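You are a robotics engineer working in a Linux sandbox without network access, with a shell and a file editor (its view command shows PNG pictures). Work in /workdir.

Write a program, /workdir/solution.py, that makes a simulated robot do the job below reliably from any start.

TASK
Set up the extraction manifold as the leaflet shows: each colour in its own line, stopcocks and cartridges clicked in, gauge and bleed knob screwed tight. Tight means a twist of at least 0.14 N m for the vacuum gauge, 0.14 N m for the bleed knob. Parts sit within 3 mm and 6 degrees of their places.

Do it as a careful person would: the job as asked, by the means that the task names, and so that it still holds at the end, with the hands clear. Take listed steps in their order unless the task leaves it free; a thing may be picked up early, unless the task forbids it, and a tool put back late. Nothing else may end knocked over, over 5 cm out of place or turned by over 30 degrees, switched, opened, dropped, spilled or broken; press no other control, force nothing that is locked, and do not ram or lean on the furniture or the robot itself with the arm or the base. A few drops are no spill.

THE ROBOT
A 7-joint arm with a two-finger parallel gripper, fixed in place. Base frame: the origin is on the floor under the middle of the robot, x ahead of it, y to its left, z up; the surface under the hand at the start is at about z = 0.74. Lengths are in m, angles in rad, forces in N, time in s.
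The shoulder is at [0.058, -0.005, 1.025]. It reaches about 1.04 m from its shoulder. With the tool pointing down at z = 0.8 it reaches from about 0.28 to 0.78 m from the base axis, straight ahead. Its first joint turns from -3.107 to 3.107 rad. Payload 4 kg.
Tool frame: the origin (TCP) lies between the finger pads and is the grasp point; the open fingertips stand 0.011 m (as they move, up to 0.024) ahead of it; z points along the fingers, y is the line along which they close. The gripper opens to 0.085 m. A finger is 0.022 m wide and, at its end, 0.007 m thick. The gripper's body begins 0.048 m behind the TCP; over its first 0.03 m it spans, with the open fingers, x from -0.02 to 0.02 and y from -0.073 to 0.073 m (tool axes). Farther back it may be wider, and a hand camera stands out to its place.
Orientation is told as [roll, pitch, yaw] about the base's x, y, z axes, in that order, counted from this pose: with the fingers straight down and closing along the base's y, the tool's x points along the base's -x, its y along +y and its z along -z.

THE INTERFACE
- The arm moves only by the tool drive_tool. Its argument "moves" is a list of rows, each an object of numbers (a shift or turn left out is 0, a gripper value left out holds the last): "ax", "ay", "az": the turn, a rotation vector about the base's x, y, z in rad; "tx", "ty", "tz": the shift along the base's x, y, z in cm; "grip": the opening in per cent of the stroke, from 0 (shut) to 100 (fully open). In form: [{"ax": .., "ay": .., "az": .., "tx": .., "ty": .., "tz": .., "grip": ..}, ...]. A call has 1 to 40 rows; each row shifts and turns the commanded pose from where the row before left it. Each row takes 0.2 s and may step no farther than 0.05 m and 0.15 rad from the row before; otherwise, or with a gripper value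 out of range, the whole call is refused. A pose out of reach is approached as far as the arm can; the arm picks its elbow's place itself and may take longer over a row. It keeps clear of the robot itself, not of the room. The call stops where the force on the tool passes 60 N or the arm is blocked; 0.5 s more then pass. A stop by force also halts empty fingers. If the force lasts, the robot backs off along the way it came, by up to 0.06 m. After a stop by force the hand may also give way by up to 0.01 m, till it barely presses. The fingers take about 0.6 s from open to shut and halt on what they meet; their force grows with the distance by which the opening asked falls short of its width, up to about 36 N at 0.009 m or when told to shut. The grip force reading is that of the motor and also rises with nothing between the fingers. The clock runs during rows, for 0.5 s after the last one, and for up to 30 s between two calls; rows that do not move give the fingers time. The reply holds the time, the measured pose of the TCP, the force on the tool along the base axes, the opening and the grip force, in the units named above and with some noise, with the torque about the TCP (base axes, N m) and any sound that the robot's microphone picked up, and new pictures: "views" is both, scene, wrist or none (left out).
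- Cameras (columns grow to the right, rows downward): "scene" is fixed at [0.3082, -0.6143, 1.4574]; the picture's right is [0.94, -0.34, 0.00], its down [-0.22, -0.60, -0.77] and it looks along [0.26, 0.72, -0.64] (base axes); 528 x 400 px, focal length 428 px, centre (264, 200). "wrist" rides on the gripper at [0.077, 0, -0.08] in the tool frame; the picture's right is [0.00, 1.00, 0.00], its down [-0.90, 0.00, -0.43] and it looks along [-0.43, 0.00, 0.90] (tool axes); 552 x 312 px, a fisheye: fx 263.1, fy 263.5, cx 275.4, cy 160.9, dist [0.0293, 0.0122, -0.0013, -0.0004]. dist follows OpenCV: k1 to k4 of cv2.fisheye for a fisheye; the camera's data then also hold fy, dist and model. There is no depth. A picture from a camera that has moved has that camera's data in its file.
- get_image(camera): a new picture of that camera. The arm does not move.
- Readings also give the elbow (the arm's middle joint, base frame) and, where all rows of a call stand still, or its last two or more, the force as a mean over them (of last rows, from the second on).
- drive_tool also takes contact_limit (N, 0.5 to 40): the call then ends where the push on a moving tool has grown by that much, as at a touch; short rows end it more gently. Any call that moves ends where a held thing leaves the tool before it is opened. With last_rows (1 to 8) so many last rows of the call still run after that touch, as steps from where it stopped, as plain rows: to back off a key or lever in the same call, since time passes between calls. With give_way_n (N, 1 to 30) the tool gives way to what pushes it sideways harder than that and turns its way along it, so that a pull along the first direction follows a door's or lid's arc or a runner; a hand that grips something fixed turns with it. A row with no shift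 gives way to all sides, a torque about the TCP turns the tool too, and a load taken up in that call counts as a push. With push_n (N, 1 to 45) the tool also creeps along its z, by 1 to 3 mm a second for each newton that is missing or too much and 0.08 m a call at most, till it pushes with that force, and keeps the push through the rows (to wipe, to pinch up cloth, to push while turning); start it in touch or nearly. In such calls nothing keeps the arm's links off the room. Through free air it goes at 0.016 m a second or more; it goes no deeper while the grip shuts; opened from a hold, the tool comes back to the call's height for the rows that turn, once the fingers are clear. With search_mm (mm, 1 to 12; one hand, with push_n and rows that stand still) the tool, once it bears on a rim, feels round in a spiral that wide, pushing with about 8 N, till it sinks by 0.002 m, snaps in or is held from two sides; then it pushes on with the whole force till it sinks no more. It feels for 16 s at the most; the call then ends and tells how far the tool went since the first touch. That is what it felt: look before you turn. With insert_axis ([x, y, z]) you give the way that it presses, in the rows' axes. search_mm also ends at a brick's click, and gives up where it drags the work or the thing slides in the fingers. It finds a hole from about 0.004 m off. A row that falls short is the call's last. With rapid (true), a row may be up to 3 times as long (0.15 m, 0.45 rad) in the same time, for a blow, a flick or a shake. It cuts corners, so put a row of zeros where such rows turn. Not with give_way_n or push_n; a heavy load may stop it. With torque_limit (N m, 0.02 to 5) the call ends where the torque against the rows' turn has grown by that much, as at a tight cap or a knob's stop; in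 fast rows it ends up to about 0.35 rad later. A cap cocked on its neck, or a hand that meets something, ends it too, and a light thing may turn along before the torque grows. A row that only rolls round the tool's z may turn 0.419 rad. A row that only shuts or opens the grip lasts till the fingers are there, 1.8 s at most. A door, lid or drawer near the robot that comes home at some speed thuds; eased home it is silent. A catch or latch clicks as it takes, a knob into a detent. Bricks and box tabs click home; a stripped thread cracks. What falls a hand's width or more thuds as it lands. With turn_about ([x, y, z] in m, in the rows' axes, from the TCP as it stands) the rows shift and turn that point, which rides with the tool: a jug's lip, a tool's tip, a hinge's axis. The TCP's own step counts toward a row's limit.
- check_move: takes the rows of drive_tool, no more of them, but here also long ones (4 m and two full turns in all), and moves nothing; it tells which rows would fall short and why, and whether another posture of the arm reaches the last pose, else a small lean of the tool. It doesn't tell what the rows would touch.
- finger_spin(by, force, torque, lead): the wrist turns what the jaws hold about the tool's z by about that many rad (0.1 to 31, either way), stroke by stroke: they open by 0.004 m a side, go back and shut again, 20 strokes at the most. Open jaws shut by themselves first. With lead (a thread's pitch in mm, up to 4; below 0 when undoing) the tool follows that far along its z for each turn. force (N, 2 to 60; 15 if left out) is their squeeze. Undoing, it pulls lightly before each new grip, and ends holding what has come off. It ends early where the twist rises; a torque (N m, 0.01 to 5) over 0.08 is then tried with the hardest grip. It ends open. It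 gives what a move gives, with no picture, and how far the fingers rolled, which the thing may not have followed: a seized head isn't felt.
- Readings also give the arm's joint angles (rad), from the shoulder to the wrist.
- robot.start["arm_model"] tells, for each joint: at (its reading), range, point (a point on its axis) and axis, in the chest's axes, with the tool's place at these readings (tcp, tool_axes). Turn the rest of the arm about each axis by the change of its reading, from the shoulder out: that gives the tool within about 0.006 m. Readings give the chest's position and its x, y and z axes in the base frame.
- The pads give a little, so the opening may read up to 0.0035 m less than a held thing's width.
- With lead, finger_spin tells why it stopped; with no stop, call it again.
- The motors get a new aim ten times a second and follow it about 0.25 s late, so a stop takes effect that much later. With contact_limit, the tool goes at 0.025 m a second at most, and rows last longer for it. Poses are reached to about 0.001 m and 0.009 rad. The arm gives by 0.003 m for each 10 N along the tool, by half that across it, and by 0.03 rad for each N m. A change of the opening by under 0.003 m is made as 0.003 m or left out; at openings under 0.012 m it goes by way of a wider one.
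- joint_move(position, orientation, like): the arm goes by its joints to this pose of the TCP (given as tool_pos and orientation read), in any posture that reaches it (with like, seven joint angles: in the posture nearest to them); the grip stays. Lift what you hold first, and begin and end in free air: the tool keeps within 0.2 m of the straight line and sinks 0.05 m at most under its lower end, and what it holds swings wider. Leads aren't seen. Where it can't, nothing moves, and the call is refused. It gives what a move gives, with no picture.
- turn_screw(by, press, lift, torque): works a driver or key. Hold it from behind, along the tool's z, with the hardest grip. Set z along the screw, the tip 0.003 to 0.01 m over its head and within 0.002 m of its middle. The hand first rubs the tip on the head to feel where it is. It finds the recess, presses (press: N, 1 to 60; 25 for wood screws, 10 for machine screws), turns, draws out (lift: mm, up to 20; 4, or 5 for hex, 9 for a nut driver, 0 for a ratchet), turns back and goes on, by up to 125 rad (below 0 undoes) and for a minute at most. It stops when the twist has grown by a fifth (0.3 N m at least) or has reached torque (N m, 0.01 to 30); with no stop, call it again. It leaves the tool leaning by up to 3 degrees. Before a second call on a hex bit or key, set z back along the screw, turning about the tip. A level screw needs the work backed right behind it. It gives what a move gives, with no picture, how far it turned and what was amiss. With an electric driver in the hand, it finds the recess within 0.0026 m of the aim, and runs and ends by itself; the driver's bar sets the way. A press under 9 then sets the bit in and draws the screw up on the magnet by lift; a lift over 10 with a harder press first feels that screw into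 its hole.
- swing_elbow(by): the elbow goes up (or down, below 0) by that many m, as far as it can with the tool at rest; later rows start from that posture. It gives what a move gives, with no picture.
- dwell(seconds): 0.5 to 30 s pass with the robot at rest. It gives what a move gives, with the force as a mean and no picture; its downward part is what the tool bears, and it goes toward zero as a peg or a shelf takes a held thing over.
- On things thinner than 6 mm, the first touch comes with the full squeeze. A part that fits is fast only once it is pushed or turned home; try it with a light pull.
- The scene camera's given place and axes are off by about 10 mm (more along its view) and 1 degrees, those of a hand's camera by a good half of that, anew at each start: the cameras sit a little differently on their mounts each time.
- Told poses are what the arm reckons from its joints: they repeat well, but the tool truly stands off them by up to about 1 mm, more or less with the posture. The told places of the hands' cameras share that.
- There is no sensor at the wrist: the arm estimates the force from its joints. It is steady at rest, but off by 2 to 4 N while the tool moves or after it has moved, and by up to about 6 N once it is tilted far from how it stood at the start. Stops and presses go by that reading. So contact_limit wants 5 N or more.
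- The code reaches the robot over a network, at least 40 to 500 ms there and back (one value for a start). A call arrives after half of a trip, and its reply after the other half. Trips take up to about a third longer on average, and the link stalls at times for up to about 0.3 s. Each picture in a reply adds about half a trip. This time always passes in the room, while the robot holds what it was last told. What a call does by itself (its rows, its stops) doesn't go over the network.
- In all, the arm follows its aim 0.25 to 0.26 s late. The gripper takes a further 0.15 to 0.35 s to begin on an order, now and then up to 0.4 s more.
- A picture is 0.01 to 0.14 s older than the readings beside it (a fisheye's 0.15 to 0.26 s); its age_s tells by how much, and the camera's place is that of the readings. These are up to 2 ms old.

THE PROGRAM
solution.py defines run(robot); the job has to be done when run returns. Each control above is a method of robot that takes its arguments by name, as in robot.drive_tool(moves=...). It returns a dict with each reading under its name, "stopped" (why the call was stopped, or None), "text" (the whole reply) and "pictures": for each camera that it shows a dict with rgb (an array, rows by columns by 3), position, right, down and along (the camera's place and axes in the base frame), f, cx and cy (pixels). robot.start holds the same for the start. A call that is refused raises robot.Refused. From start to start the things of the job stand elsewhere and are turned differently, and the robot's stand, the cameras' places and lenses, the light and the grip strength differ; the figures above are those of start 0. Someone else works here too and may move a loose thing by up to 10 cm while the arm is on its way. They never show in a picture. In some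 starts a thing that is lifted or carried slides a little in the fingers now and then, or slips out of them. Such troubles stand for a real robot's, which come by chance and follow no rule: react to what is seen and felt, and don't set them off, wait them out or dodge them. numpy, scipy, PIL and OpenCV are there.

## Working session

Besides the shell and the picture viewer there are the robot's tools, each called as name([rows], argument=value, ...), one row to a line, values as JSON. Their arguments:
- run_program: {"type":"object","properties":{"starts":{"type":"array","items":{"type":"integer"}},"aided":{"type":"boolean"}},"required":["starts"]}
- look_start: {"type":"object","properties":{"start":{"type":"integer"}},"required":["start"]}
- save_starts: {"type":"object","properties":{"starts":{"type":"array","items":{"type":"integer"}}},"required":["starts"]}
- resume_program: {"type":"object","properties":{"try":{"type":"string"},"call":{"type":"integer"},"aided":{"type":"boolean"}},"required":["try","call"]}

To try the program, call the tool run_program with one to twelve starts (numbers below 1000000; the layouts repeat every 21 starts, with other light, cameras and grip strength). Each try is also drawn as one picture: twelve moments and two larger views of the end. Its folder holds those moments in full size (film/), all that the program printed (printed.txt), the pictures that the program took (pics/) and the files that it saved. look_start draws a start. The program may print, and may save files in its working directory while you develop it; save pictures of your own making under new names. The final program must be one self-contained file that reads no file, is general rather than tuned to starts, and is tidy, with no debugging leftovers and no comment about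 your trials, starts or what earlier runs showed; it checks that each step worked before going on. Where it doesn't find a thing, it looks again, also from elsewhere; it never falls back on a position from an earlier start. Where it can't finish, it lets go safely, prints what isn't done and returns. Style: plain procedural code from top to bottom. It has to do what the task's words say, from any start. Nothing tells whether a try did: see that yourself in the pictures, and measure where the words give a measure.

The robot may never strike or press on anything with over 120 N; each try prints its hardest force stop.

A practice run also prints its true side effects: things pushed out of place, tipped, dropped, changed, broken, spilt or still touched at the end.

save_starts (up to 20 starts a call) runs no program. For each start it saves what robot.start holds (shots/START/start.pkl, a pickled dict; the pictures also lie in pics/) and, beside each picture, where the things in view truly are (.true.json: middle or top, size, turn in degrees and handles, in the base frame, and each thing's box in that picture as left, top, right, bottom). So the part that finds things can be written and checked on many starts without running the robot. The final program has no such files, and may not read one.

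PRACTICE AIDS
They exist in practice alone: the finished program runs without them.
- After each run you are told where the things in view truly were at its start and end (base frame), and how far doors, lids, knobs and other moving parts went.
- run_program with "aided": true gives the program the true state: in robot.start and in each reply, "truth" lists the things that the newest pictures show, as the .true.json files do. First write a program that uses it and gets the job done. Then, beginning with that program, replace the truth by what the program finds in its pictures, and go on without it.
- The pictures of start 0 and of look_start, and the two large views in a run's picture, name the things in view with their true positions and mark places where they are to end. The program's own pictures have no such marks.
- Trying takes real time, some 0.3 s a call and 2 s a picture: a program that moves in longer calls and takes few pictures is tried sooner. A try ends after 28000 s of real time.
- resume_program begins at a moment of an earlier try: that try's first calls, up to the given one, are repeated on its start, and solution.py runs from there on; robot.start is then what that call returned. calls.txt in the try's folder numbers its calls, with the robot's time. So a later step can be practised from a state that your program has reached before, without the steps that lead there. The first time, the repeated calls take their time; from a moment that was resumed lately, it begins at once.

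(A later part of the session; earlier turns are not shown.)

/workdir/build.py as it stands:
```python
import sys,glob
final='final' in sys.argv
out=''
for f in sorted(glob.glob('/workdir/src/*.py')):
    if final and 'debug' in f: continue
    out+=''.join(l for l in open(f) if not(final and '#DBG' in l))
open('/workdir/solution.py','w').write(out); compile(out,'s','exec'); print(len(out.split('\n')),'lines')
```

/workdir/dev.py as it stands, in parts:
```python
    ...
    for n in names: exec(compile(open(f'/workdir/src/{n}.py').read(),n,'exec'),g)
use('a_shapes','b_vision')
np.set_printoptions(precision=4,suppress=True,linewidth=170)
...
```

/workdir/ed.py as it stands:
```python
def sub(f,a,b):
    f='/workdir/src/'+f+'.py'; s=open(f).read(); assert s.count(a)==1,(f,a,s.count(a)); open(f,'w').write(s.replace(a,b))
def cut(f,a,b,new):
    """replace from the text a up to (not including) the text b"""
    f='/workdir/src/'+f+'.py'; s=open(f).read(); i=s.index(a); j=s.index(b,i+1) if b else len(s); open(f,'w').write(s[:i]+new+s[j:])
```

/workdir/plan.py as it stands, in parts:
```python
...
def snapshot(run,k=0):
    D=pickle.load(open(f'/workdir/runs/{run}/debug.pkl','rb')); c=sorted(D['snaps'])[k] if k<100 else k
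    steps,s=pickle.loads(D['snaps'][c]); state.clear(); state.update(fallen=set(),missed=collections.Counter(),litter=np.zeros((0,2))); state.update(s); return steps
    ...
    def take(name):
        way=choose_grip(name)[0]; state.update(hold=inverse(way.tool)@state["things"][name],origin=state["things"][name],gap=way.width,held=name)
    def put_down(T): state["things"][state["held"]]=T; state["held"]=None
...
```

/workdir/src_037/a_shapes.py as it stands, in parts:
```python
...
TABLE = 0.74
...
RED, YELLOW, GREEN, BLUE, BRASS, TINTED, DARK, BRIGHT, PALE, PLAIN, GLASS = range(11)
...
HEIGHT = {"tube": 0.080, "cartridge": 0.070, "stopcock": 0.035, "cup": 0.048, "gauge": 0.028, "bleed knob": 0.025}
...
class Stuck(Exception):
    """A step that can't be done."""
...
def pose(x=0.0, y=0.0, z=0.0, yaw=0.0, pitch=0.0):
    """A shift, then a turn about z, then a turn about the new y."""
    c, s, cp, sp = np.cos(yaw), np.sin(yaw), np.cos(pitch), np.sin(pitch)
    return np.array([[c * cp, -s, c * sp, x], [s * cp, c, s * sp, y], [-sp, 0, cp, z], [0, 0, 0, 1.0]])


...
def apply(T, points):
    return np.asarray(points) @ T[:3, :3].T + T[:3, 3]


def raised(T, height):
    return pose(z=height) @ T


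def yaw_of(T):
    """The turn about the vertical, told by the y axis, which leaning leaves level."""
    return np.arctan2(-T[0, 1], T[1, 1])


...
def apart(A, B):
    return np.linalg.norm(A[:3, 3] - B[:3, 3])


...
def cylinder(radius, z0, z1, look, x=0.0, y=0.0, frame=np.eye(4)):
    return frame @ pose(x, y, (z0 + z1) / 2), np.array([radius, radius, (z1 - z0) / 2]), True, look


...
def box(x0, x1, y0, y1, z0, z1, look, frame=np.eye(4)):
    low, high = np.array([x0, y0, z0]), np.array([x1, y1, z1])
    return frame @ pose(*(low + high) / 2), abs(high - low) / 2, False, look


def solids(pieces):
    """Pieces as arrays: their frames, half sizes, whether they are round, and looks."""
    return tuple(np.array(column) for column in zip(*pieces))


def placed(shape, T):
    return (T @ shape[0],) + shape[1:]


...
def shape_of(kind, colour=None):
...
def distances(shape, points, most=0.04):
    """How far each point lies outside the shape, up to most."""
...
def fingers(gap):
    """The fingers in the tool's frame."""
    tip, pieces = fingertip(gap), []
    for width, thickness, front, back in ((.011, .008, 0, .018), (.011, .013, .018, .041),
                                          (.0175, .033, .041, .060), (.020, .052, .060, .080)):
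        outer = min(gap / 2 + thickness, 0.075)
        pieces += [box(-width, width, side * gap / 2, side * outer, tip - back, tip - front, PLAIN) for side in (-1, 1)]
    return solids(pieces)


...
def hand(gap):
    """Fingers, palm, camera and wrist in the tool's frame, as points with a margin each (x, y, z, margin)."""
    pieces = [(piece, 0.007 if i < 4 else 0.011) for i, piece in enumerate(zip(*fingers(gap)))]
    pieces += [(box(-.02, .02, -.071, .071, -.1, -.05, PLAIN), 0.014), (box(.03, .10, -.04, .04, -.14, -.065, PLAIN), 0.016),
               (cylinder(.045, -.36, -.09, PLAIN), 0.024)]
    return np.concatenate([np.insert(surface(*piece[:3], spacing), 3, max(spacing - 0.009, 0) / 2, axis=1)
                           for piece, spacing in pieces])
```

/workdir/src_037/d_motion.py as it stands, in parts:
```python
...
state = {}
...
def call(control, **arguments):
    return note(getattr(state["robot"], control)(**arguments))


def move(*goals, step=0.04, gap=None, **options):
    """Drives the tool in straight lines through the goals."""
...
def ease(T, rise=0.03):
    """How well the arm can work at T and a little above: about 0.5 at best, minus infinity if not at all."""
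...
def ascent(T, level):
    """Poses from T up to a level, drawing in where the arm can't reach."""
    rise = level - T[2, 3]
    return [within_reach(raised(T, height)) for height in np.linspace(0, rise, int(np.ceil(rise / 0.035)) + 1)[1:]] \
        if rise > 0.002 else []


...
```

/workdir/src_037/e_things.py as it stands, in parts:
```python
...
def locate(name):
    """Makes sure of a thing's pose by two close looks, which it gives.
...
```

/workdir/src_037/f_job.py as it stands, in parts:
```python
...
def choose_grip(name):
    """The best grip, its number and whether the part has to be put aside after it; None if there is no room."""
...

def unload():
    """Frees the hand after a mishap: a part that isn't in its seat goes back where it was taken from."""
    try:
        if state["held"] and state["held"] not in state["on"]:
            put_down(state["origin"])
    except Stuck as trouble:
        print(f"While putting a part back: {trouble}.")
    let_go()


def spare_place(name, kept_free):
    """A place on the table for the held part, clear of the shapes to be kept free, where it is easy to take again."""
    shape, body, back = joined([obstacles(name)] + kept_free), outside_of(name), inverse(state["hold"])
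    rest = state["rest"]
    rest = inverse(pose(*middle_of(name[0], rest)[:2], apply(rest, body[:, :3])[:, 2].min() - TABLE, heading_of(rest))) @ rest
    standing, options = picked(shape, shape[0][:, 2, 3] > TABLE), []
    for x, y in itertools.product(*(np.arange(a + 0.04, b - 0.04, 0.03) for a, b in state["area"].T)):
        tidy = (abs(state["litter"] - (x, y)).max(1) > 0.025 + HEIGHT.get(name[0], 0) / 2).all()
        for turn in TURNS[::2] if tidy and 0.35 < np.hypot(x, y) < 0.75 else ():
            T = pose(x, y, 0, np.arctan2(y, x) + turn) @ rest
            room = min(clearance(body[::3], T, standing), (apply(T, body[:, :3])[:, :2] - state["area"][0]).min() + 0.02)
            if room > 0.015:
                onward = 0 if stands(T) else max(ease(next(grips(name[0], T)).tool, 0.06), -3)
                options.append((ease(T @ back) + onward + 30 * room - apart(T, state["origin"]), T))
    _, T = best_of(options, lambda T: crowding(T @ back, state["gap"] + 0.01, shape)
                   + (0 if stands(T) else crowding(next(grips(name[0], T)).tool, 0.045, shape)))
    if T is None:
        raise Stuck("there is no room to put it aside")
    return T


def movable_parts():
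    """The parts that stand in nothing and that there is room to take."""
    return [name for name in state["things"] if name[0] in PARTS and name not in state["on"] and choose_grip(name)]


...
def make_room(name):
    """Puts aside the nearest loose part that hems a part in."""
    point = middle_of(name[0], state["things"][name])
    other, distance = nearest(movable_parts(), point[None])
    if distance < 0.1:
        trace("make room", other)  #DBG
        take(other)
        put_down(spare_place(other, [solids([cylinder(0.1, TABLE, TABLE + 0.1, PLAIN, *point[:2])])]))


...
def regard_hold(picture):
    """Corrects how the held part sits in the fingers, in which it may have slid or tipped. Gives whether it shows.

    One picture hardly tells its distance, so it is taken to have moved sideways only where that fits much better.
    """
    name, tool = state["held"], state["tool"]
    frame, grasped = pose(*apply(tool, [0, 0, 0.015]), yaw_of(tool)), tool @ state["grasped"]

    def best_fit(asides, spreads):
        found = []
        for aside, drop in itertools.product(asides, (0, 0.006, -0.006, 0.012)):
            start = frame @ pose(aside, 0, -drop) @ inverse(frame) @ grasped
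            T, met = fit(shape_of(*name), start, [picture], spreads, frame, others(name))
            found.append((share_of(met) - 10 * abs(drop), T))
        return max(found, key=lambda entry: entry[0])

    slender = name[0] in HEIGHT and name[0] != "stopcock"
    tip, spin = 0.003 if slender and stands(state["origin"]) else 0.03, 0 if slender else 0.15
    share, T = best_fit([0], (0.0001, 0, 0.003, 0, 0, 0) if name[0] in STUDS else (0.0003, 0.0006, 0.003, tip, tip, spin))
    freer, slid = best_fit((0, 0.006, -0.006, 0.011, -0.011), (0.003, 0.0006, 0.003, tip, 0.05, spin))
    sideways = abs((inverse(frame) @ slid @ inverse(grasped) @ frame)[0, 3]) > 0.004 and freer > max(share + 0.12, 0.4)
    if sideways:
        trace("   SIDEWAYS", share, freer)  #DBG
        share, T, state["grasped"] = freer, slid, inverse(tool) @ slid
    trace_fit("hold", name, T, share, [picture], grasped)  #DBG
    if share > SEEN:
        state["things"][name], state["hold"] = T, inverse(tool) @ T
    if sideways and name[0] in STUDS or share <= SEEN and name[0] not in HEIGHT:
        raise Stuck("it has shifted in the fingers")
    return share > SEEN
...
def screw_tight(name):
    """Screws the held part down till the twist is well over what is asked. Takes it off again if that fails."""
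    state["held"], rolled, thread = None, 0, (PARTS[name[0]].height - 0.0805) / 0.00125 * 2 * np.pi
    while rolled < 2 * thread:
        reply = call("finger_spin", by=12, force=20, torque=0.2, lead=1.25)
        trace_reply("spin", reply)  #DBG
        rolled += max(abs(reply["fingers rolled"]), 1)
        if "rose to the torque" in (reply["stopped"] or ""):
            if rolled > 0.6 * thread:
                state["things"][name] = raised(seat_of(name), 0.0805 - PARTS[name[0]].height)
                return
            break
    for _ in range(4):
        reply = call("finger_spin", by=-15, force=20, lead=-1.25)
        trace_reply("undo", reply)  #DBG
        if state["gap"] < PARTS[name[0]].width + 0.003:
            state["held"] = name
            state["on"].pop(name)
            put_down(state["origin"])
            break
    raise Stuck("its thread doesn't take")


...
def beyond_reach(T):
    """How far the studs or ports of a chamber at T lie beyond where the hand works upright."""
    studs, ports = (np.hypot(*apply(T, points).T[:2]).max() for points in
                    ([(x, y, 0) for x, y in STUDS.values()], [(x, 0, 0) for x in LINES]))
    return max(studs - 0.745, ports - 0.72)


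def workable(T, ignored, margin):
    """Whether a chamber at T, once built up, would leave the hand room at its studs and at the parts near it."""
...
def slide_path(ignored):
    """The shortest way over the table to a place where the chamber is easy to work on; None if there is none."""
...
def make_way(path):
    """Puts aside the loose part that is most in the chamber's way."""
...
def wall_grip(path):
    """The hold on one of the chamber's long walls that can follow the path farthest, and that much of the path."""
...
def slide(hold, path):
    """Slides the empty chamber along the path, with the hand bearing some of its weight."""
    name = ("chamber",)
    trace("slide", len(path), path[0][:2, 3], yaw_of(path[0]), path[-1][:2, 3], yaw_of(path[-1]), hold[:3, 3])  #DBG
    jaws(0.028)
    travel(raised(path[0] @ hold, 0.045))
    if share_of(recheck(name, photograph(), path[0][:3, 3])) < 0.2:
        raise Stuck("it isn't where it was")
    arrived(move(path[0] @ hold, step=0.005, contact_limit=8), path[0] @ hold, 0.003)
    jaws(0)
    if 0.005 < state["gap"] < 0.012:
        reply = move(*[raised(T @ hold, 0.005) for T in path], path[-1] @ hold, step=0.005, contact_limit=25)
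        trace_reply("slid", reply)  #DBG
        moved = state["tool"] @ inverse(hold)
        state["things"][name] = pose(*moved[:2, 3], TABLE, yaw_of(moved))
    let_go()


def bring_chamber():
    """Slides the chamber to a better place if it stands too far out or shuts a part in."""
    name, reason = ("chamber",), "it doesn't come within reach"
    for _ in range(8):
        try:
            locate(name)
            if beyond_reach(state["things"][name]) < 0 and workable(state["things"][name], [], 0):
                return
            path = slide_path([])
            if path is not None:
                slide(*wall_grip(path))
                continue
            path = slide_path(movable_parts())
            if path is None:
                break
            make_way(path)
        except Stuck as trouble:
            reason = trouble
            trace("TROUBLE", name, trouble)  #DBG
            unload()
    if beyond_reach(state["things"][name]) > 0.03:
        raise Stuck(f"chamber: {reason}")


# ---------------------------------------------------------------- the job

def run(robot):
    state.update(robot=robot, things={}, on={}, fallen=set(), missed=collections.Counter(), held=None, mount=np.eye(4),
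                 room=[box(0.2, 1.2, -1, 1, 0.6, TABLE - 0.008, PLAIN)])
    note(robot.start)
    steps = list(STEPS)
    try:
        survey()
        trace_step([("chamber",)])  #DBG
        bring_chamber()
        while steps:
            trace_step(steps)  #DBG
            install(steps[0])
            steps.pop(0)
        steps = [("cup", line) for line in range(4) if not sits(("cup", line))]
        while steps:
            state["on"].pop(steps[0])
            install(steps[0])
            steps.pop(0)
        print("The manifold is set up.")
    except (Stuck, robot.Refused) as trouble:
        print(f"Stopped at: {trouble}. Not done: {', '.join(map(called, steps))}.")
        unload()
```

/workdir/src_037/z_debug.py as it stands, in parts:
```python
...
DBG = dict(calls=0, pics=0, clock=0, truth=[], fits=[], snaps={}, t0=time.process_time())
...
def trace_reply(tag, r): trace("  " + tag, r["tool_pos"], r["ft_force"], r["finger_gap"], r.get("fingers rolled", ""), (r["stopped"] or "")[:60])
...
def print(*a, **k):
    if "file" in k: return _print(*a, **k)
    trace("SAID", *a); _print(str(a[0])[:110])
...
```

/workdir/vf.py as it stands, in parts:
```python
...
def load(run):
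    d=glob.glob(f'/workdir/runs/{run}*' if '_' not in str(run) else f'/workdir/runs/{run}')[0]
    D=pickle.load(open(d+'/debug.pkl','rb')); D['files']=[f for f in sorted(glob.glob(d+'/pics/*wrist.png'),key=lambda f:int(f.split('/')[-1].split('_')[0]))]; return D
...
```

View /workdir/v/m.png

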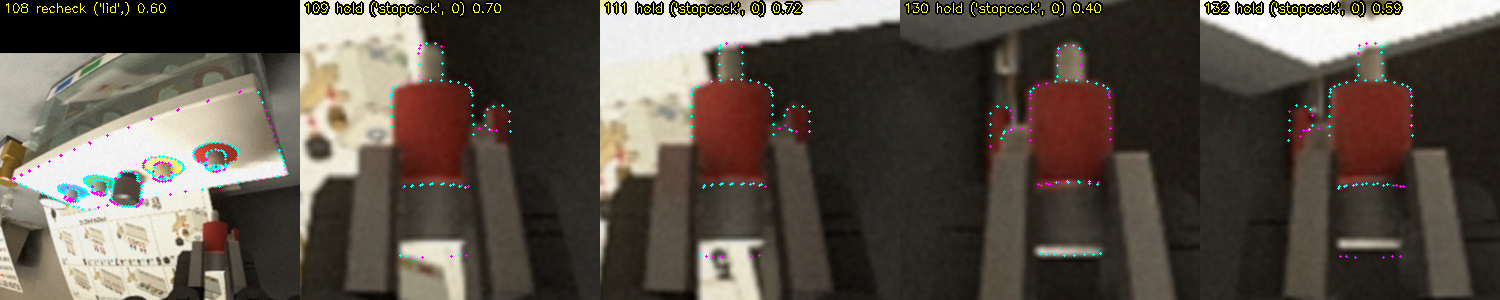

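```bash
cd /workdir && cat vf.py; cat t44.py | head -30
```

```text
# vf.py RUN(_startS) fit numbers...   (n:k = k-th picture; options size=, margin=, cols=)
from dev import *
use('c_search','d_motion')
def load(run):
    d=glob.glob(f'/workdir/runs/{run}*' if '_' not in str(run) else f'/workdir/runs/{run}')[0]
    D=pickle.load(open(d+'/debug.pkl','rb')); D['files']=[f for f in sorted(glob.glob(d+'/pics/*wrist.png'),key=lambda f:int(f.split('/')[-1].split('_')[0]))]; return D
def pics_of(D,n):
    out=[]
    for i,gap,P_,tool in D['fits'][n]['pics']:
        p=pic(D['files'][i],gap); p['pose']=P_; p['tool']=tool; p['fingers']=placed(fingers(gap),tool); p['gap']=gap; out.append(p)
    return out
def blockers_of(f): return [placed(shape_of(*k),T) for k,T in f['things'].items() if k!=f['name']] or []
if __name__=='__main__':
    o=dict(size=320,margin=14,cols=4); o.update({a.split('=')[0]:int(a.split('=')[1]) for a in sys.argv if '=' in a})
    D=load(sys.argv[1]); ims=[]
    for a in sys.argv[2:]:
        if '=' in a: continue
        n,k=(list(map(int,a.split(':')))+[0])[:2]; f=D['fits'][n]; p=pics_of(D,n)[k]
        ims.append(overlay(p,[placed(shape_of(*f['name']),f['T'])],o['size'],o['margin'],blockers_of(f),'%s %s %s %.2f'%(a,f['tag'],f['name'],f['share'])))
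    tile(ims,min(o['cols'],len(ims)))
from vf import *
kind=sys.argv[1]; cases=[]
for d in sorted(glob.glob('runs/036_*')+glob.glob('runs/034_*')):
    D=load(d[5:]); got=collections.Counter()
    for n,f in enumerate(D['fits']):
        if f['name'][0]!=kind or not f['pics'] or f['tag'] not in('hold','confirm') or got[f['tag']] or not stands(f['T']): continue
        got[f['tag']]+=1; cases.append((f['tag'],pics_of(D,n)[:2],f['ref'] if f['tag']=='hold' else f['T'],blockers_of(f)))
def gauge(rd=.0195,rp=.0199,rf=.0182,top=.028,zp=.025,zd=.0123):
    return solids([cylinder(.010,0,zd+.0002,PLAIN),cylinder(rd,zd,zp,DARK),cylinder(rp,zp,top-.0001,PALE),disc(rf,top,BRIGHT),disc(.0019,top+.0003,DARK)])
def knob(r0=.01,r=.0135,z=.0135,top=.0253): return solids([cylinder(r0,0,z,BRASS),cylinder(r,z,top,BRASS)])
mk=gauge if kind=='gauge' else knob
def score(**k):
    S=mk(**k); R=collections.defaultdict(list)
    for key,ps,T,bl in cases:
        if key=='hold':
            tool=ps[0]['tool']; fr=pose(*apply(tool,[0,0,.015]),yaw_of(tool)); T2,met=fit(S,T,ps,(.003,.0006,.003,.003,.05,0),fr,bl); u=unscrew(inverse(fr)@T2@inverse(T)@fr); e=np.r_[u[0],u[4]*.0573,u[2]]
            R['fixed'].append([share_of(fit(S,T,ps,(.0001,0,.003,0,0,0),fr,bl)[1]),0,0,0])
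        else: T2,met=settle(kind,S,T,ps,bl); e=np.zeros(3)
        R[key].append([share_of(met),*e*1000])
    return sum(np.mean([r[0] for r in v]) for v in R.values()),' '.join('%s %.2f (%.1f,%.1f,%.1f)'%(k,*np.median(v,0)) for k,v in sorted(R.items()))
import inspect
best={k:p.default for k,p in inspect.signature(mk).parameters.items()}; s0,t=score(**best); print(s0,t)
for it in range(2):
  for k in best:
    for st in (.0003,-.0003,.0007,-.0007):
        while True:
            s,t=score(**{**best,k:best[k]+st})
            if s>s0+.005: best[k]+=st; s0=s; print(k,round(best[k],4),round(s,3),t)
            else: break
print(best)
```

```bash
cd /workdir && cat > t47.py <<'E'
# true slides in the fingers (truth vs. grasp), in the level frame of the tool
from dev import *
TN = {"carrier": "carrier", "lid": "lid", "tube": "collection", "cartridge": "cartridge", "stopcock": "stopcock", "cup": "cup"}
n=collections.Counter()
for d in sorted(sum([glob.glob(f'runs/{r}_*') for r in sys.argv[1:]],[])):
    try: D=pickle.load(open(d+'/debug.pkl','rb'))
    except Exception: continue
    last={}
    for i,f in enumerate(D['fits']):
        if f['tag']!='hold' or not f['pics']: continue
        name=f['name']; kind=name[0]
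        if kind not in TN: continue
        m={"stopcock": [0, -.0035, .0175], "carrier": [0, 0, .043], "lid": [0, 0, .0205]}.get(kind,[0,0,HEIGHT.get(kind,0)/2])
        ref=apply(f['ref'],m); c=[t for t in f['truth'] if TN[kind] in t['name']]
        if not c: continue
        t=min(c,key=lambda t:np.linalg.norm(ref-t['centre']))
        e=np.array(t['centre'])-ref
        if np.linalg.norm(e)>.025: continue
        tool=f['pics'][0][3]; R=pose(yaw=yaw_of(tool))[:3,:3]; e=R.T@e*1000; fe=R.T@(apply(f['T'],m)-t['centre'])*1000
        n[kind]+=1
        if (np.linalg.norm(e)>3.5 or np.linalg.norm(fe)>3.5) and (name not in last or np.linalg.norm(last[name]-e)>2):
            print(d[5:],i,kind,name[1:],'true',e.round(1),'tilt',t['tilt'],'fiterr',fe.round(1),'sh %.2f'%f['share'],'lean %.2f'%np.arccos(-tool[2,2]))
        last[name]=e
print(n)
E
python3 t47.py 030 034 036 037
```

```text
030_start10 201 cup (1,) true [ 2.1  0.1 -3.3] tilt 1 fiterr [-1.4  0.3  1. ] sh 0.44 lean 0.01
030_start7 222 cup (2,) true [ 1.  -0.8 -3.3] tilt 1 fiterr [-0.2  1.   0.5] sh 0.39 lean 0.01
030_start9 215 cup (2,) true [-2.2 -0.2  0.1] tilt 1 fiterr [ 2.3  0.2 -3. ] sh 0.43 lean 0.78
034_start19 205 cup (2,) true [-1.1 -0.7  6. ] tilt 3 fiterr [ 0.5  0.4 -1.6] sh 0.35 lean 0.00
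034_start22 304 cup (2,) true [1.1 0.7 6.7] tilt 0 fiterr [-0.3 -0.9  0. ] sh 0.40 lean 0.01
036_start26 222 cup (3,) true [-0.2  0.1 17. ] tilt 155 fiterr [  0.2  -0.9 -23.2] sh 0.21 lean 0.79
036_start27 207 cup (0,) true [ 0.8  0.3 -1. ] tilt 3 fiterr [ 4.9 -0.5 -3.2] sh 0.37 lean 0.79
036_start27 209 cup (0,) true [-5.3 -0.3  3.4] tilt 1 fiterr [ 5.5  1.6 -3.3] sh 0.39 lean 0.77
036_start31 231 cup (3,) true [ 6.5 -0.1 15. ] tilt 157 fiterr [ -6.3   0.5 -14.7] sh 0.26 lean 0.39
036_start40 205 cup (2,) true [-2.4 -0.2  6.2] tilt 3 fiterr [ 1.5  0.3 -1.3] sh 0.43 lean 0.00
037_start24 44 carrier () true [ 0.4  0.1 -7. ] tilt 0 fiterr [ 0.3 -0.5 -0.9] sh 0.89 lean 0.01
037_start37 109 stopcock (0,) true [-1.  -0.4 -0.2] tilt 0 fiterr [-6.8 -0.   2.2] sh 0.70 lean 0.80
037_start37 111 stopcock (0,) true [ 6.6  0.3 -2.8] tilt 2 fiterr [-6.5  0.2  2.6] sh 0.72 lean 0.77
Counter({'cup': 442, 'tube': 360, 'stopcock': 267, 'cartridge': 148, 'carrier': 90, 'lid': 90})
```

```bash
cd /workdir && cat t46.py; cat t39.py; cat ed.py; grep -h HEARD runs/03[4-7]_*/log.txt | sed -E 's/^\[[^]]*\] +//' | sort | uniq -c | sort -rn | head
```

```text
from plan import *
from vf import load
ims=[]
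C=[(0,0,220),(0,200,220),(0,160,0),(200,60,0),(30,150,200),(200,0,200),(40,40,40),(255,255,255),(200,200,200),(150,150,150),(190,200,150)]
for r,n in (('034_start13',157),('036_start13',122)):
    D=load(r); f=D['fits'][n]; c=[c for c,s in sorted(D['snaps'].items()) if pickle.loads(s)[0][0]==f['name']][0]; snapshot(r,c)
    state['things']=dict(f['things']); state['things'][f['name']]=f['T']; state['things'].pop(('cup',1)); o=obstacles(f['name']); res=[]
    for k,w in enumerate(grips('stopcock',f['T'])):
        e=ease(w.tool,.06); b=hand(round(w.width+.011,3))
        if leeway(posture(w.tool))>0:
            d=distances(o,apply(w.tool,b[:,:3]))-b[:,3]; res.append((d.min(),k,e,w,b[d.argmin()]))
    res.sort(key=lambda x:-x[0])
    for d,k,e,w,b in res[:6]: print(r,'%.1f'%(d*1000),k,round(e,2),round(w.drawback,2),w.tool[:3,2].round(2),b[:3].round(3),apply(w.tool,b[:3]).round(3),posture(w.tool).round(2)[[3,5,6]])
    c=middle_of('stopcock',f['T']); P=lambda p:(np.c_[-(p[:,1]-c[1]),-(p[:,0]-c[0])]*1300+200).round().astype(np.int32)
    im=np.full((400,400,3),235,np.uint8)
    for p in sorted([p for s in others() for p in zip(*s)],key=lambda p:p[0][2,3]): cv2.fillConvexPoly(im,cv2.convexHull(P(surface(*p[:3],.003 if p[1].max()<.03 else .05))),C[p[3]])
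    w=res[0][3]
    for q in P(apply(w.tool,hand(round(w.width+.011,3))[:,:3])[apply(w.tool,hand(round(w.width+.011,3))[:,:3])[:,2]<.87]): cv2.circle(im,tuple(q.tolist()),1,(0,0,255))
    ims.append(im)
tile(ims,2)
# coverage of grips for a part dropped near the built chamber
from plan import *
def trace(*a): pass
kind=sys.argv[1]; rng=np.random.default_rng(1); ims=[]
for r in sys.argv[2:]:
    D=pickle.load(open(f'/workdir/runs/{r}/debug.pkl','rb')); c=[c for c,s in sorted(D['snaps'].items()) if pickle.loads(s)[0][0][0]==kind][-1]
    steps=snapshot(r,c if c>=100 else 0); n=steps[0]; th=state['things']; C=th['chamber',]
    for k in list(th):
        if k[0] in HEIGHT and k!=n and k not in state['on']: th.pop(k)
    state['on'].pop(n,None)
    im=draw(); bad=tot=0; t0=time.time()
    while tot<60:
        x,y=rng.uniform(-.17,.24),rng.uniform(-.11,.13); rs=[a for a,_ in rests_of(kind,True,TABLE)]; rest=rs[rng.integers(len(rs))]
        if kind=='stopcock': rest=rs[rng.integers(5)]
        T=pose(*apply(C,[x,y,0])[:2],0,rng.uniform(0,6.3))@rest
        o=obstacles(n)
        if clearance(outside_of(n),T,picked(o,o[0][:,2,3]>TABLE))<.001 or abs(x)<.11 and abs(y)<.045: continue
        th[n]=T; ch=choose_grip(n); tot+=1; bad+=ch is None
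        cv2.circle(im,tuple(px([middle_of(kind,T)])[0].tolist()),2,(0,0,255) if ch is None else (0,140,0),-1)
    print(r,bad,tot,'%.1fs'%((time.time()-t0)/tot)); ims.append(im)
tile(ims,2)
def sub(f,a,b):
    f='/workdir/src/'+f+'.py'; s=open(f).read(); assert s.count(a)==1,(f,a,s.count(a)); open(f,'w').write(s.replace(a,b))
def cut(f,a,b,new):
    """replace from the text a up to (not including) the text b"""
    f='/workdir/src/'+f+'.py'; s=open(f).read(); i=s.index(a); j=s.index(b,i+1) if b else len(s); open(f,'w').write(s[:i]+new+s[j:])
    259 HEARD ['heard: snap']
      8 HEARD ['heard: thud']
```

```bash
cd /workdir && echo before; timeout 500 python3 t39.py stopcock 036_start13 037_start25 037_start24 2>&1 | tail -3; cat > e1.py <<'E'
from ed import *
sub('a_shapes','''    for width, thickness, front, back in ((.011, .008, 0, .018), (.011, .013, .018, .041),
                                          (.0175, .033, .041, .060), (.020, .052, .060, .080)):''',
'''    for width, thickness, front, back in ((.011, .008, 0, .018), (.011, .013, .018, .041), (.0175, .033, .041, .060),
                                          (.020, .033, .060, .080), (.014, .052, .060, .080)):''')
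sub('a_shapes','''    pieces += [(box(-.02, .02, -.071, .071, -.1, -.05, PLAIN), 0.014), (box(.03, .10, -.04, .04, -.14, -.065, PLAIN), 0.016),
               (cylinder(.045, -.36, -.09, PLAIN), 0.024)]''',
'''    span = 0.063 + 0.11 * gap
    pieces += [(box(-.014, .014, -span, span, -.1, -.05, PLAIN), 0.012), (box(-.02, .02, -.045, .045, -.1, -.05, PLAIN), 0.014),
               (box(.03, .10, -.04, .04, -.14, -.065, PLAIN), 0.016), (cylinder(.045, -.36, -.09, PLAIN), 0.024)]''')
sub('f_job','''    One picture hardly tells its distance, so it is taken to have moved sideways only where that fits much better.
''','''    One picture hardly tells its distance, so it is taken to have moved sideways only where it is seen
    from above and that fits much better.
''')
sub('f_job','''    sideways = abs((inverse(frame) @ slid @ inverse(grasped) @ frame)[0, 3]) > 0.004 and freer > max(share + 0.12, 0.4)
''','''    moved = abs((inverse(frame) @ slid @ inverse(grasped) @ frame)[0, 3])
    sideways = tool[2, 2] < -0.85 and moved > 0.004 and freer > max(share + 0.12, 0.4)
''')
E
python3 e1.py && python3 t46.py
```

```text
before
036_start13 4 60 0.5s
037_start25 21 60 0.8s
037_start24 14 60 0.7s
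034_start13 2.3 672 -inf 1.16 [-0.47  0.53 -0.71] [ 0.058 -0.04  -0.065] [ 0.606 -0.002  0.853] [0.2  2.02 2.41]
034_start13 0.4 670 -inf 1.96 [-0.47  0.53 -0.71] [ 0.02  -0.016 -0.037] [0.622 0.011 0.806] [0.33 1.95 2.44]
034_start13 0.0 268 0.35 2.8 [-0.25  0.02 -0.97] [-0.014  0.033 -0.038] [0.625 0.013 0.807] [ 0.98  1.32 -0.11]
034_start13 -0.2 442 -0.21 4.17 [-0.45  0.15 -0.88] [ 0.072  0.008 -0.065] [0.607 0.057 0.859] [0.47 1.8  2.83]
034_start13 -0.7 504 -0.18 2.72 [-0.48  0.03 -0.88] [-0.02   0.031 -0.038] [0.625 0.015 0.81 ] [ 0.47  1.82 -0.11]
034_start13 -1.0 266 0.35 2.03 [-0.25  0.02 -0.97] [-0.04 -0.02 -0.09] [0.612 0.067 0.864] [ 1.    1.3  -0.12]
036_start13 -0.2 563 -inf 3.95 [-0.48  0.03 -0.88] [ 0.1   0.04 -0.14] [0.792 0.01  0.842] [ 0.24  1.95 -0.13]
036_start13 -0.4 318 0.34 2.63 [-0.24  0.08 -0.97] [-0.014  0.059 -0.047] [0.617 0.    0.816] [ 0.97  1.31 -0.33]
036_start13 -0.8 323 0.35 3.88 [-0.25  0.01 -0.97] [-0.045  0.    -0.09 ] [0.615 0.06  0.865] [ 0.94  1.34 -0.13]
036_start13 -0.9 568 -inf 2.32 [-0.47 -0.1  -0.88] [ 0.086  0.04  -0.065] [0.751 0.045 0.783] [0.24 1.95 0.09]
036_start13 -1.3 321 0.35 3.24 [-0.25  0.01 -0.97] [-0.045  0.    -0.09 ] [0.611 0.06  0.865] [ 0.97  1.32 -0.13]
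036_start13 -1.8 559 -0.22 3.68 [-0.48  0.03 -0.88] [ 0.1   -0.008 -0.065] [0.749 0.061 0.777] [ 0.41  1.85 -0.13]
```

```bash
cd /workdir && cat t30.py; python3 lg.py 036_start13 50 62 "trouble|slide|make" | cut -c1-150; python3 lg.py 036_start13 0 2000 "grip|TROUBLE" | cut -c1-100 | sed -n 8,16p
```

```text
from plan import *
ims=[]
def take(name):
    way=choose_grip(name)[0]; state.update(hold=inverse(way.tool)@state["things"][name],origin=state["things"][name],rest=state["things"][name],gap=way.width,held=name)
def put_down(T): state["things"][state["held"]]=T; state["held"]=None
import plan; plan.take=take; plan.put_down=put_down
for r in sys.argv[1:]:
    snapshot(r); T=state['things']['chamber',]; t0=time.time(); w=workable(T,[],0)
    print(r,'beyond %.3f'%beyond_reach(T),w,'%.1f'%(time.time()-t0))
    if not w:
        for k in range(4):
            p=slide_path([]); print('  path',p and len(p),time.time()-t0)
            if p: break
            p=slide_path(movable_parts()); print('  path2',p and len(p),time.time()-t0)
            if p is None: break
            make_way(p)
        if p: ims.append(draw([(placed(shape_of('chamber'),p[-1]),(0,0,255))],r)); print(len(p)>1 and len(wall_grip(p)[1]))
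tile(ims,2)
56 trouble ('tube', 2) 0 0
56 trouble ('lid',) 0 0
56 trouble ('stopcock', 1) 2.134 0.500
56 slide 2 [0.58 0.16] -1.571 [0.56 0.16] -1.571 [ 0.02 -0.04  0.11]
280 grip ('gauge',) (16, False)
307 grip ('stopcock', 0) (4, True)
331 grip ('stopcock', 0) (0, False)
383 grip ('stopcock', 1) (100, True)
392 TROUBLE ('stopcock', 1) it slipped out of the fingers
410 TROUBLE ('stopcock', 1) there is no room to take hold of it
417 grip ('cup', 1) (36, False)
436 TROUBLE ('stopcock', 1) there is no room to take hold of it
442 TROUBLE ('stopcock', 1) there is no room to take hold of it
```

```bash
cd /workdir && grep -E " trouble " runs/03[67]_*/log.txt | sed -E 's/runs.03._start//; s/.log.txt:\[([0-9]+) [0-9]+s cpu[0-9]+\] +/ \1 /' | awk '{ if ($(NF-1)+0 > 0.2 || $(NF-1)=="inf") print }' | cut -c1-100
```

```text
13 56 trouble ('stopcock', 1) 2.134 0.500
13 71 trouble ('stopcock', 1) 0.756 0.500
13 71 trouble ('stopcock', 2) 0.667 0
13 71 trouble ('stopcock', 3) 0.500 0
21 71 trouble ('stopcock', 1) 0.500 0
22 56 trouble ('stopcock', 0) 1.055 0
22 71 trouble ('stopcock', 0) 0.501 0
22 71 trouble ('stopcock', 1) 1.762 1.762
22 71 trouble ('stopcock', 3) 0.506 0
26 62 trouble ('stopcock', 3) 0.501 0
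28 56 trouble ('stopcock', 0) 2.320 0
31 66 trouble ('stopcock', 2) 2.631 0.502
31 95 trouble ('stopcock', 2) 2.631 0.502
31 128 trouble ('stopcock', 2) 2.631 0.502
31 142 trouble ('stopcock', 2) 0.544 0.502
36 56 trouble ('stopcock', 0) 0.600 0
40 54 trouble ('stopcock', 2) 0.500 0
23 101 trouble ('stopcock', 0) 0.624 0
26 63 trouble ('stopcock', 3) 0.501 0
29 59 trouble ('stopcock', 2) 1.173 0
29 74 trouble ('stopcock', 2) 0.865 0
30 59 trouble ('stopcock', 1) 0.332 0
31 64 trouble ('stopcock', 2) 2.392 0.500
31 91 trouble ('stopcock', 2) 2.452 0.500
31 112 trouble ('stopcock', 2) 2.446 0.500
31 127 trouble ('stopcock', 2) 0.500 0.500
32 57 trouble ('stopcock', 0) 1.080 0
32 72 trouble ('stopcock', 0) 0.863 0
33 57 trouble ('stopcock', 1) 0.500 0.500
33 57 trouble ('stopcock', 3) 0.700 0
35 57 trouble ('stopcock', 1) 1.001 0
35 78 trouble ('stopcock', 1) 1.001 0
38 55 trouble ('stopcock', 2) 1.482 1.260
```

```bash
cd /workdir && cat > e1.py <<'E'
from ed import *
sub('f_job','''                options.append((ease(T @ back) + onward + 30 * room - apart(T, state["origin"]), T))
''','''                merit = ease(T @ back) + onward + 30 * room + 3 * min(from_chamber(T), 0.12)
                options.append((merit - apart(T, state["origin"]), T))
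''')
sub('f_job','''def spare_place(name, kept_free):''','''def from_chamber(T):
    return distances(placed(shape_of("chamber"), state["things"]["chamber",]), T[None, :3, 3], 0.2)[0]


def spare_place(name, kept_free):''')
cut('f_job','def bring_chamber():','# ---------------------------------------------------------------- the job','''def bring_chamber():
    """Slides the chamber to a better place if it stands too far out or shuts a part in.

    Parts near it that need a second hold are put aside now, while it can still make way for them.
    """
    name, things, reason = ("chamber",), state["things"], "it doesn't come within reach"
    for _ in range(12):
        try:
            locate(name)
            if beyond_reach(things[name]) < 0 and workable(things[name], [], 0):
                awkward = [part for part in movable_parts() if from_chamber(things[part]) < 0.1 and choose_grip(part)[2]]
                if not awkward:
                    return
                trace("make room early", awkward)  #DBG
                put_aside(awkward[0], [])
                continue
            path = slide_path([])
            if path is not None:
                slide(*wall_grip(path))
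                continue
            path = slide_path(movable_parts())
            if path is None:
                break
            make_way(path)
        except Stuck as trouble:
            reason = trouble
            trace("TROUBLE", name, trouble)  #DBG
            unload()
    if beyond_reach(things[name]) > 0.03:
        raise Stuck(f"chamber: {reason}")


''')
sub('f_job','''def movable_parts():''','''def put_aside(name, kept_free):
    take(name)
    put_down(spare_place(name, kept_free))


def movable_parts():''')
sub('f_job','''        take(other)
        put_down(spare_place(other, [solids([cylinder(0.1, TABLE, TABLE + 0.1, PLAIN, *point[:2])])]))''',
'''        put_aside(other, [solids([cylinder(0.1, TABLE, TABLE + 0.1, PLAIN, *point[:2])])])''')
sub('f_job','''    take(name)
    put_down(spare_place(name, [placed(solids([box(-0.125, 0.19, -0.065, 0.08, 0, 0.11, PLAIN)]), T) for T in path]))''',
'''    put_aside(name, [placed(solids([box(-0.125, 0.19, -0.065, 0.08, 0, 0.11, PLAIN)]), T) for T in path])''')
sub('f_job','''        reply = move(*[raised(T @ hold, 0.005) for T in path], path[-1] @ hold, step=0.005, contact_limit=25)
        trace_reply("slid", reply)  #DBG
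''','''        move(*[raised(T @ hold, 0.005) for T in path], path[-1] @ hold, step=0.005, contact_limit=25)
        trace_reply("slid", DBG["reply"])  #DBG
''')
sub('f_job','''        reply = call("finger_spin", by=-15, force=20, lead=-1.25)
        trace_reply("undo", reply)  #DBG
''','''        call("finger_spin", by=-15, force=20, lead=-1.25)
        trace_reply("undo", DBG["reply"])  #DBG
''')
sub('f_job','''        unload()

''' if 0 else '''        print(f"Stopped at: {trouble}. Not done: {', '.join(map(called, steps))}.")
        unload()
''','''        print(f"Stopped at: {trouble}. Not done: {', '.join(map(called, steps))}.")
        unload()
    move(*ascent(state["tool"], max(state["tool"][2, 3] + 0.03, 1.15)))
''')
E
python3 e1.py && python3 build.py && cat plan.py | head -30; python3 - <<'E'
import sys; sys.path.insert(0,'/workdir'); sys.argv=['x']
import os; os.chdir('/workdir')
from plan import *
def trace(*a): pass
for r in sorted(glob.glob('runs/03[67]_*')):
    r=r[5:]
    D=pickle.load(open(f'runs/{r}/debug.pkl','rb'))
    cs=[c for c,s in sorted(D['snaps'].items()) if pickle.loads(s)[0][0]==('carrier',)]
    if not cs: continue
    snapshot(r,cs[0]); t=time.time()
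    print(r,[(p,round(from_chamber(state['things'][p]),3)) for p in movable_parts() if from_chamber(state['things'][p])<.1 and choose_grip(p)[2]],'%.1f'%(time.time()-t))
E
```

```text
1882 lines
from dev import *
use('c_search','d_motion','e_things','f_job')
def trace(*a):
    if a[0]!='   trouble' or a[2]>.9: print(*[round(x,2) if isinstance(x,float) else x for x in a])
def snapshot(run,k=0):
    D=pickle.load(open(f'/workdir/runs/{run}/debug.pkl','rb')); c=sorted(D['snaps'])[k] if k<100 else k
    steps,s=pickle.loads(D['snaps'][c]); state.clear(); state.update(fallen=set(),missed=collections.Counter(),litter=np.zeros((0,2))); state.update(s); return steps
def px(p): p=np.asarray(p); return np.c_[(0.65-p[...,1])*450,(1.0-p[...,0])*450].round().astype(np.int32)
def draw(extra=(),text=''):
    im=np.full((380,560,3),235,np.uint8); C=[(0,0,220),(0,200,220),(0,160,0),(200,60,0),(30,150,200),(200,0,200),(40,40,40),(255,255,255),(200,200,200),(150,150,150),(190,200,150)]
    for r in (.4,.72,.745): cv2.circle(im,tuple(px([[0,0]])[0].tolist()),int(r*450),(180,180,255))
    ps=sorted([p for s in others() for p in zip(*s)],key=lambda p:p[0][2,3])
    for p in ps: cv2.fillConvexPoly(im,cv2.convexHull(px(surface(*p[:3],.02))),C[p[3]])
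    for s,c in extra:
        for p in zip(*s): cv2.polylines(im,[cv2.convexHull(px(surface(*p[:3],.02)))],True,c)
    (a,b)=state['area']; cv2.rectangle(im,tuple(px([a])[0].tolist()),tuple(px([b])[0].tolist()),(0,0,0)); cv2.putText(im,text,(3,14),0,.5,(0,0,0)); return im
if __name__=='__main__':
    ims=[]
    def take(name):
        way=choose_grip(name)[0]; state.update(hold=inverse(way.tool)@state["things"][name],origin=state["things"][name],gap=way.width,held=name)
    def put_down(T): state["things"][state["held"]]=T; state["held"]=None
    for r in sys.argv[1:]:
        snapshot(r); t0=time.time(); p=slide_path([])
        while p is None: print('none',time.time()-t0); make_way(); print(time.time()-t0); p=slide_path([])
        h,w=wall_grip(p); print(r,time.time()-t0,beyond_reach(p[0]),len(p),len(w),h[:3,3],h[:3,2])
        ims.append(draw([(placed(picked(shape_of('chamber'),[0,1,2,3,15]),T),(0,160,0)) for T in p[3::4]]+[(placed(shape_of('chamber'),p[-1]),(0,0,255))],r))
    tile(ims,2)Traceback (most recent call last):
  File "<stdin>", line 10, in <module>
  File "/workdir/plan.py", line 6, in snapshot
    D=pickle.load(open(f'/workdir/runs/{run}/debug.pkl','rb')); c=sorted(D['snaps'])[k] if k<100 else k
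                                                                  ~~~~~~~~~~~~~~~~~~^^^
IndexError: list index out of range
```

```bash
cd /workdir && cat > t48.py <<'E'
from plan import *
def trace(*a): pass
for r in sorted(glob.glob('runs/03[67]_*')):
    r=r[5:]
    D=pickle.load(open(f'runs/{r}/debug.pkl','rb'))
    cs=[k for k,(c,s) in enumerate(sorted(D['snaps'].items())) if pickle.loads(s)[0][0]==('carrier',)]
    if not cs: continue
    snapshot(r,cs[0]); t=time.time()
    print(r,[(p,round(from_chamber(state['things'][p]),3)) for p in movable_parts() if from_chamber(state['things'][p])<.1 and choose_grip(p)[2]],'%.1f'%(time.time()-t))
E
python3 t48.py
```

```text
036_start13 [(('stopcock', 1), np.float64(0.073)), (('stopcock', 2), np.float64(0.042)), (('stopcock', 3), np.float64(0.031))] 2.5
036_start16 [] 1.3
036_start21 [(('stopcock', 1), np.float64(0.059))] 1.4
036_start22 [(('stopcock', 0), np.float64(0.03)), (('stopcock', 3), np.float64(0.051))] 2.5
036_start26 [(('stopcock', 3), np.float64(0.06))] 1.8
036_start27 [] 1.0
036_start28 [] 1.2
036_start31 [(('stopcock', 2), np.float64(0.075))] 1.3
036_start36 [(('stopcock', 0), np.float64(0.062))] 1.5
036_start39 [] 1.0
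036_start40 [(('stopcock', 2), np.float64(0.091))] 1.4
037_start23 [(('stopcock', 0), np.float64(0.084))] 1.1
037_start24 [] 1.1
037_start25 [] 1.0
037_start26 [(('stopcock', 3), np.float64(0.06))] 1.8
037_start29 [] 1.3
037_start30 [] 1.3
037_start31 [(('stopcock', 2), np.float64(0.075))] 1.4
037_start32 [(('stopcock', 0), np.float64(0.062))] 1.8
037_start33 [(('stopcock', 1), np.float64(0.083)), (('stopcock', 3), np.float64(0.08))] 1.7
037_start35 [] 1.3
037_start37 [] 1.2
037_start38 [(('stopcock', 2), np.float64(0.065))] 2.6
```

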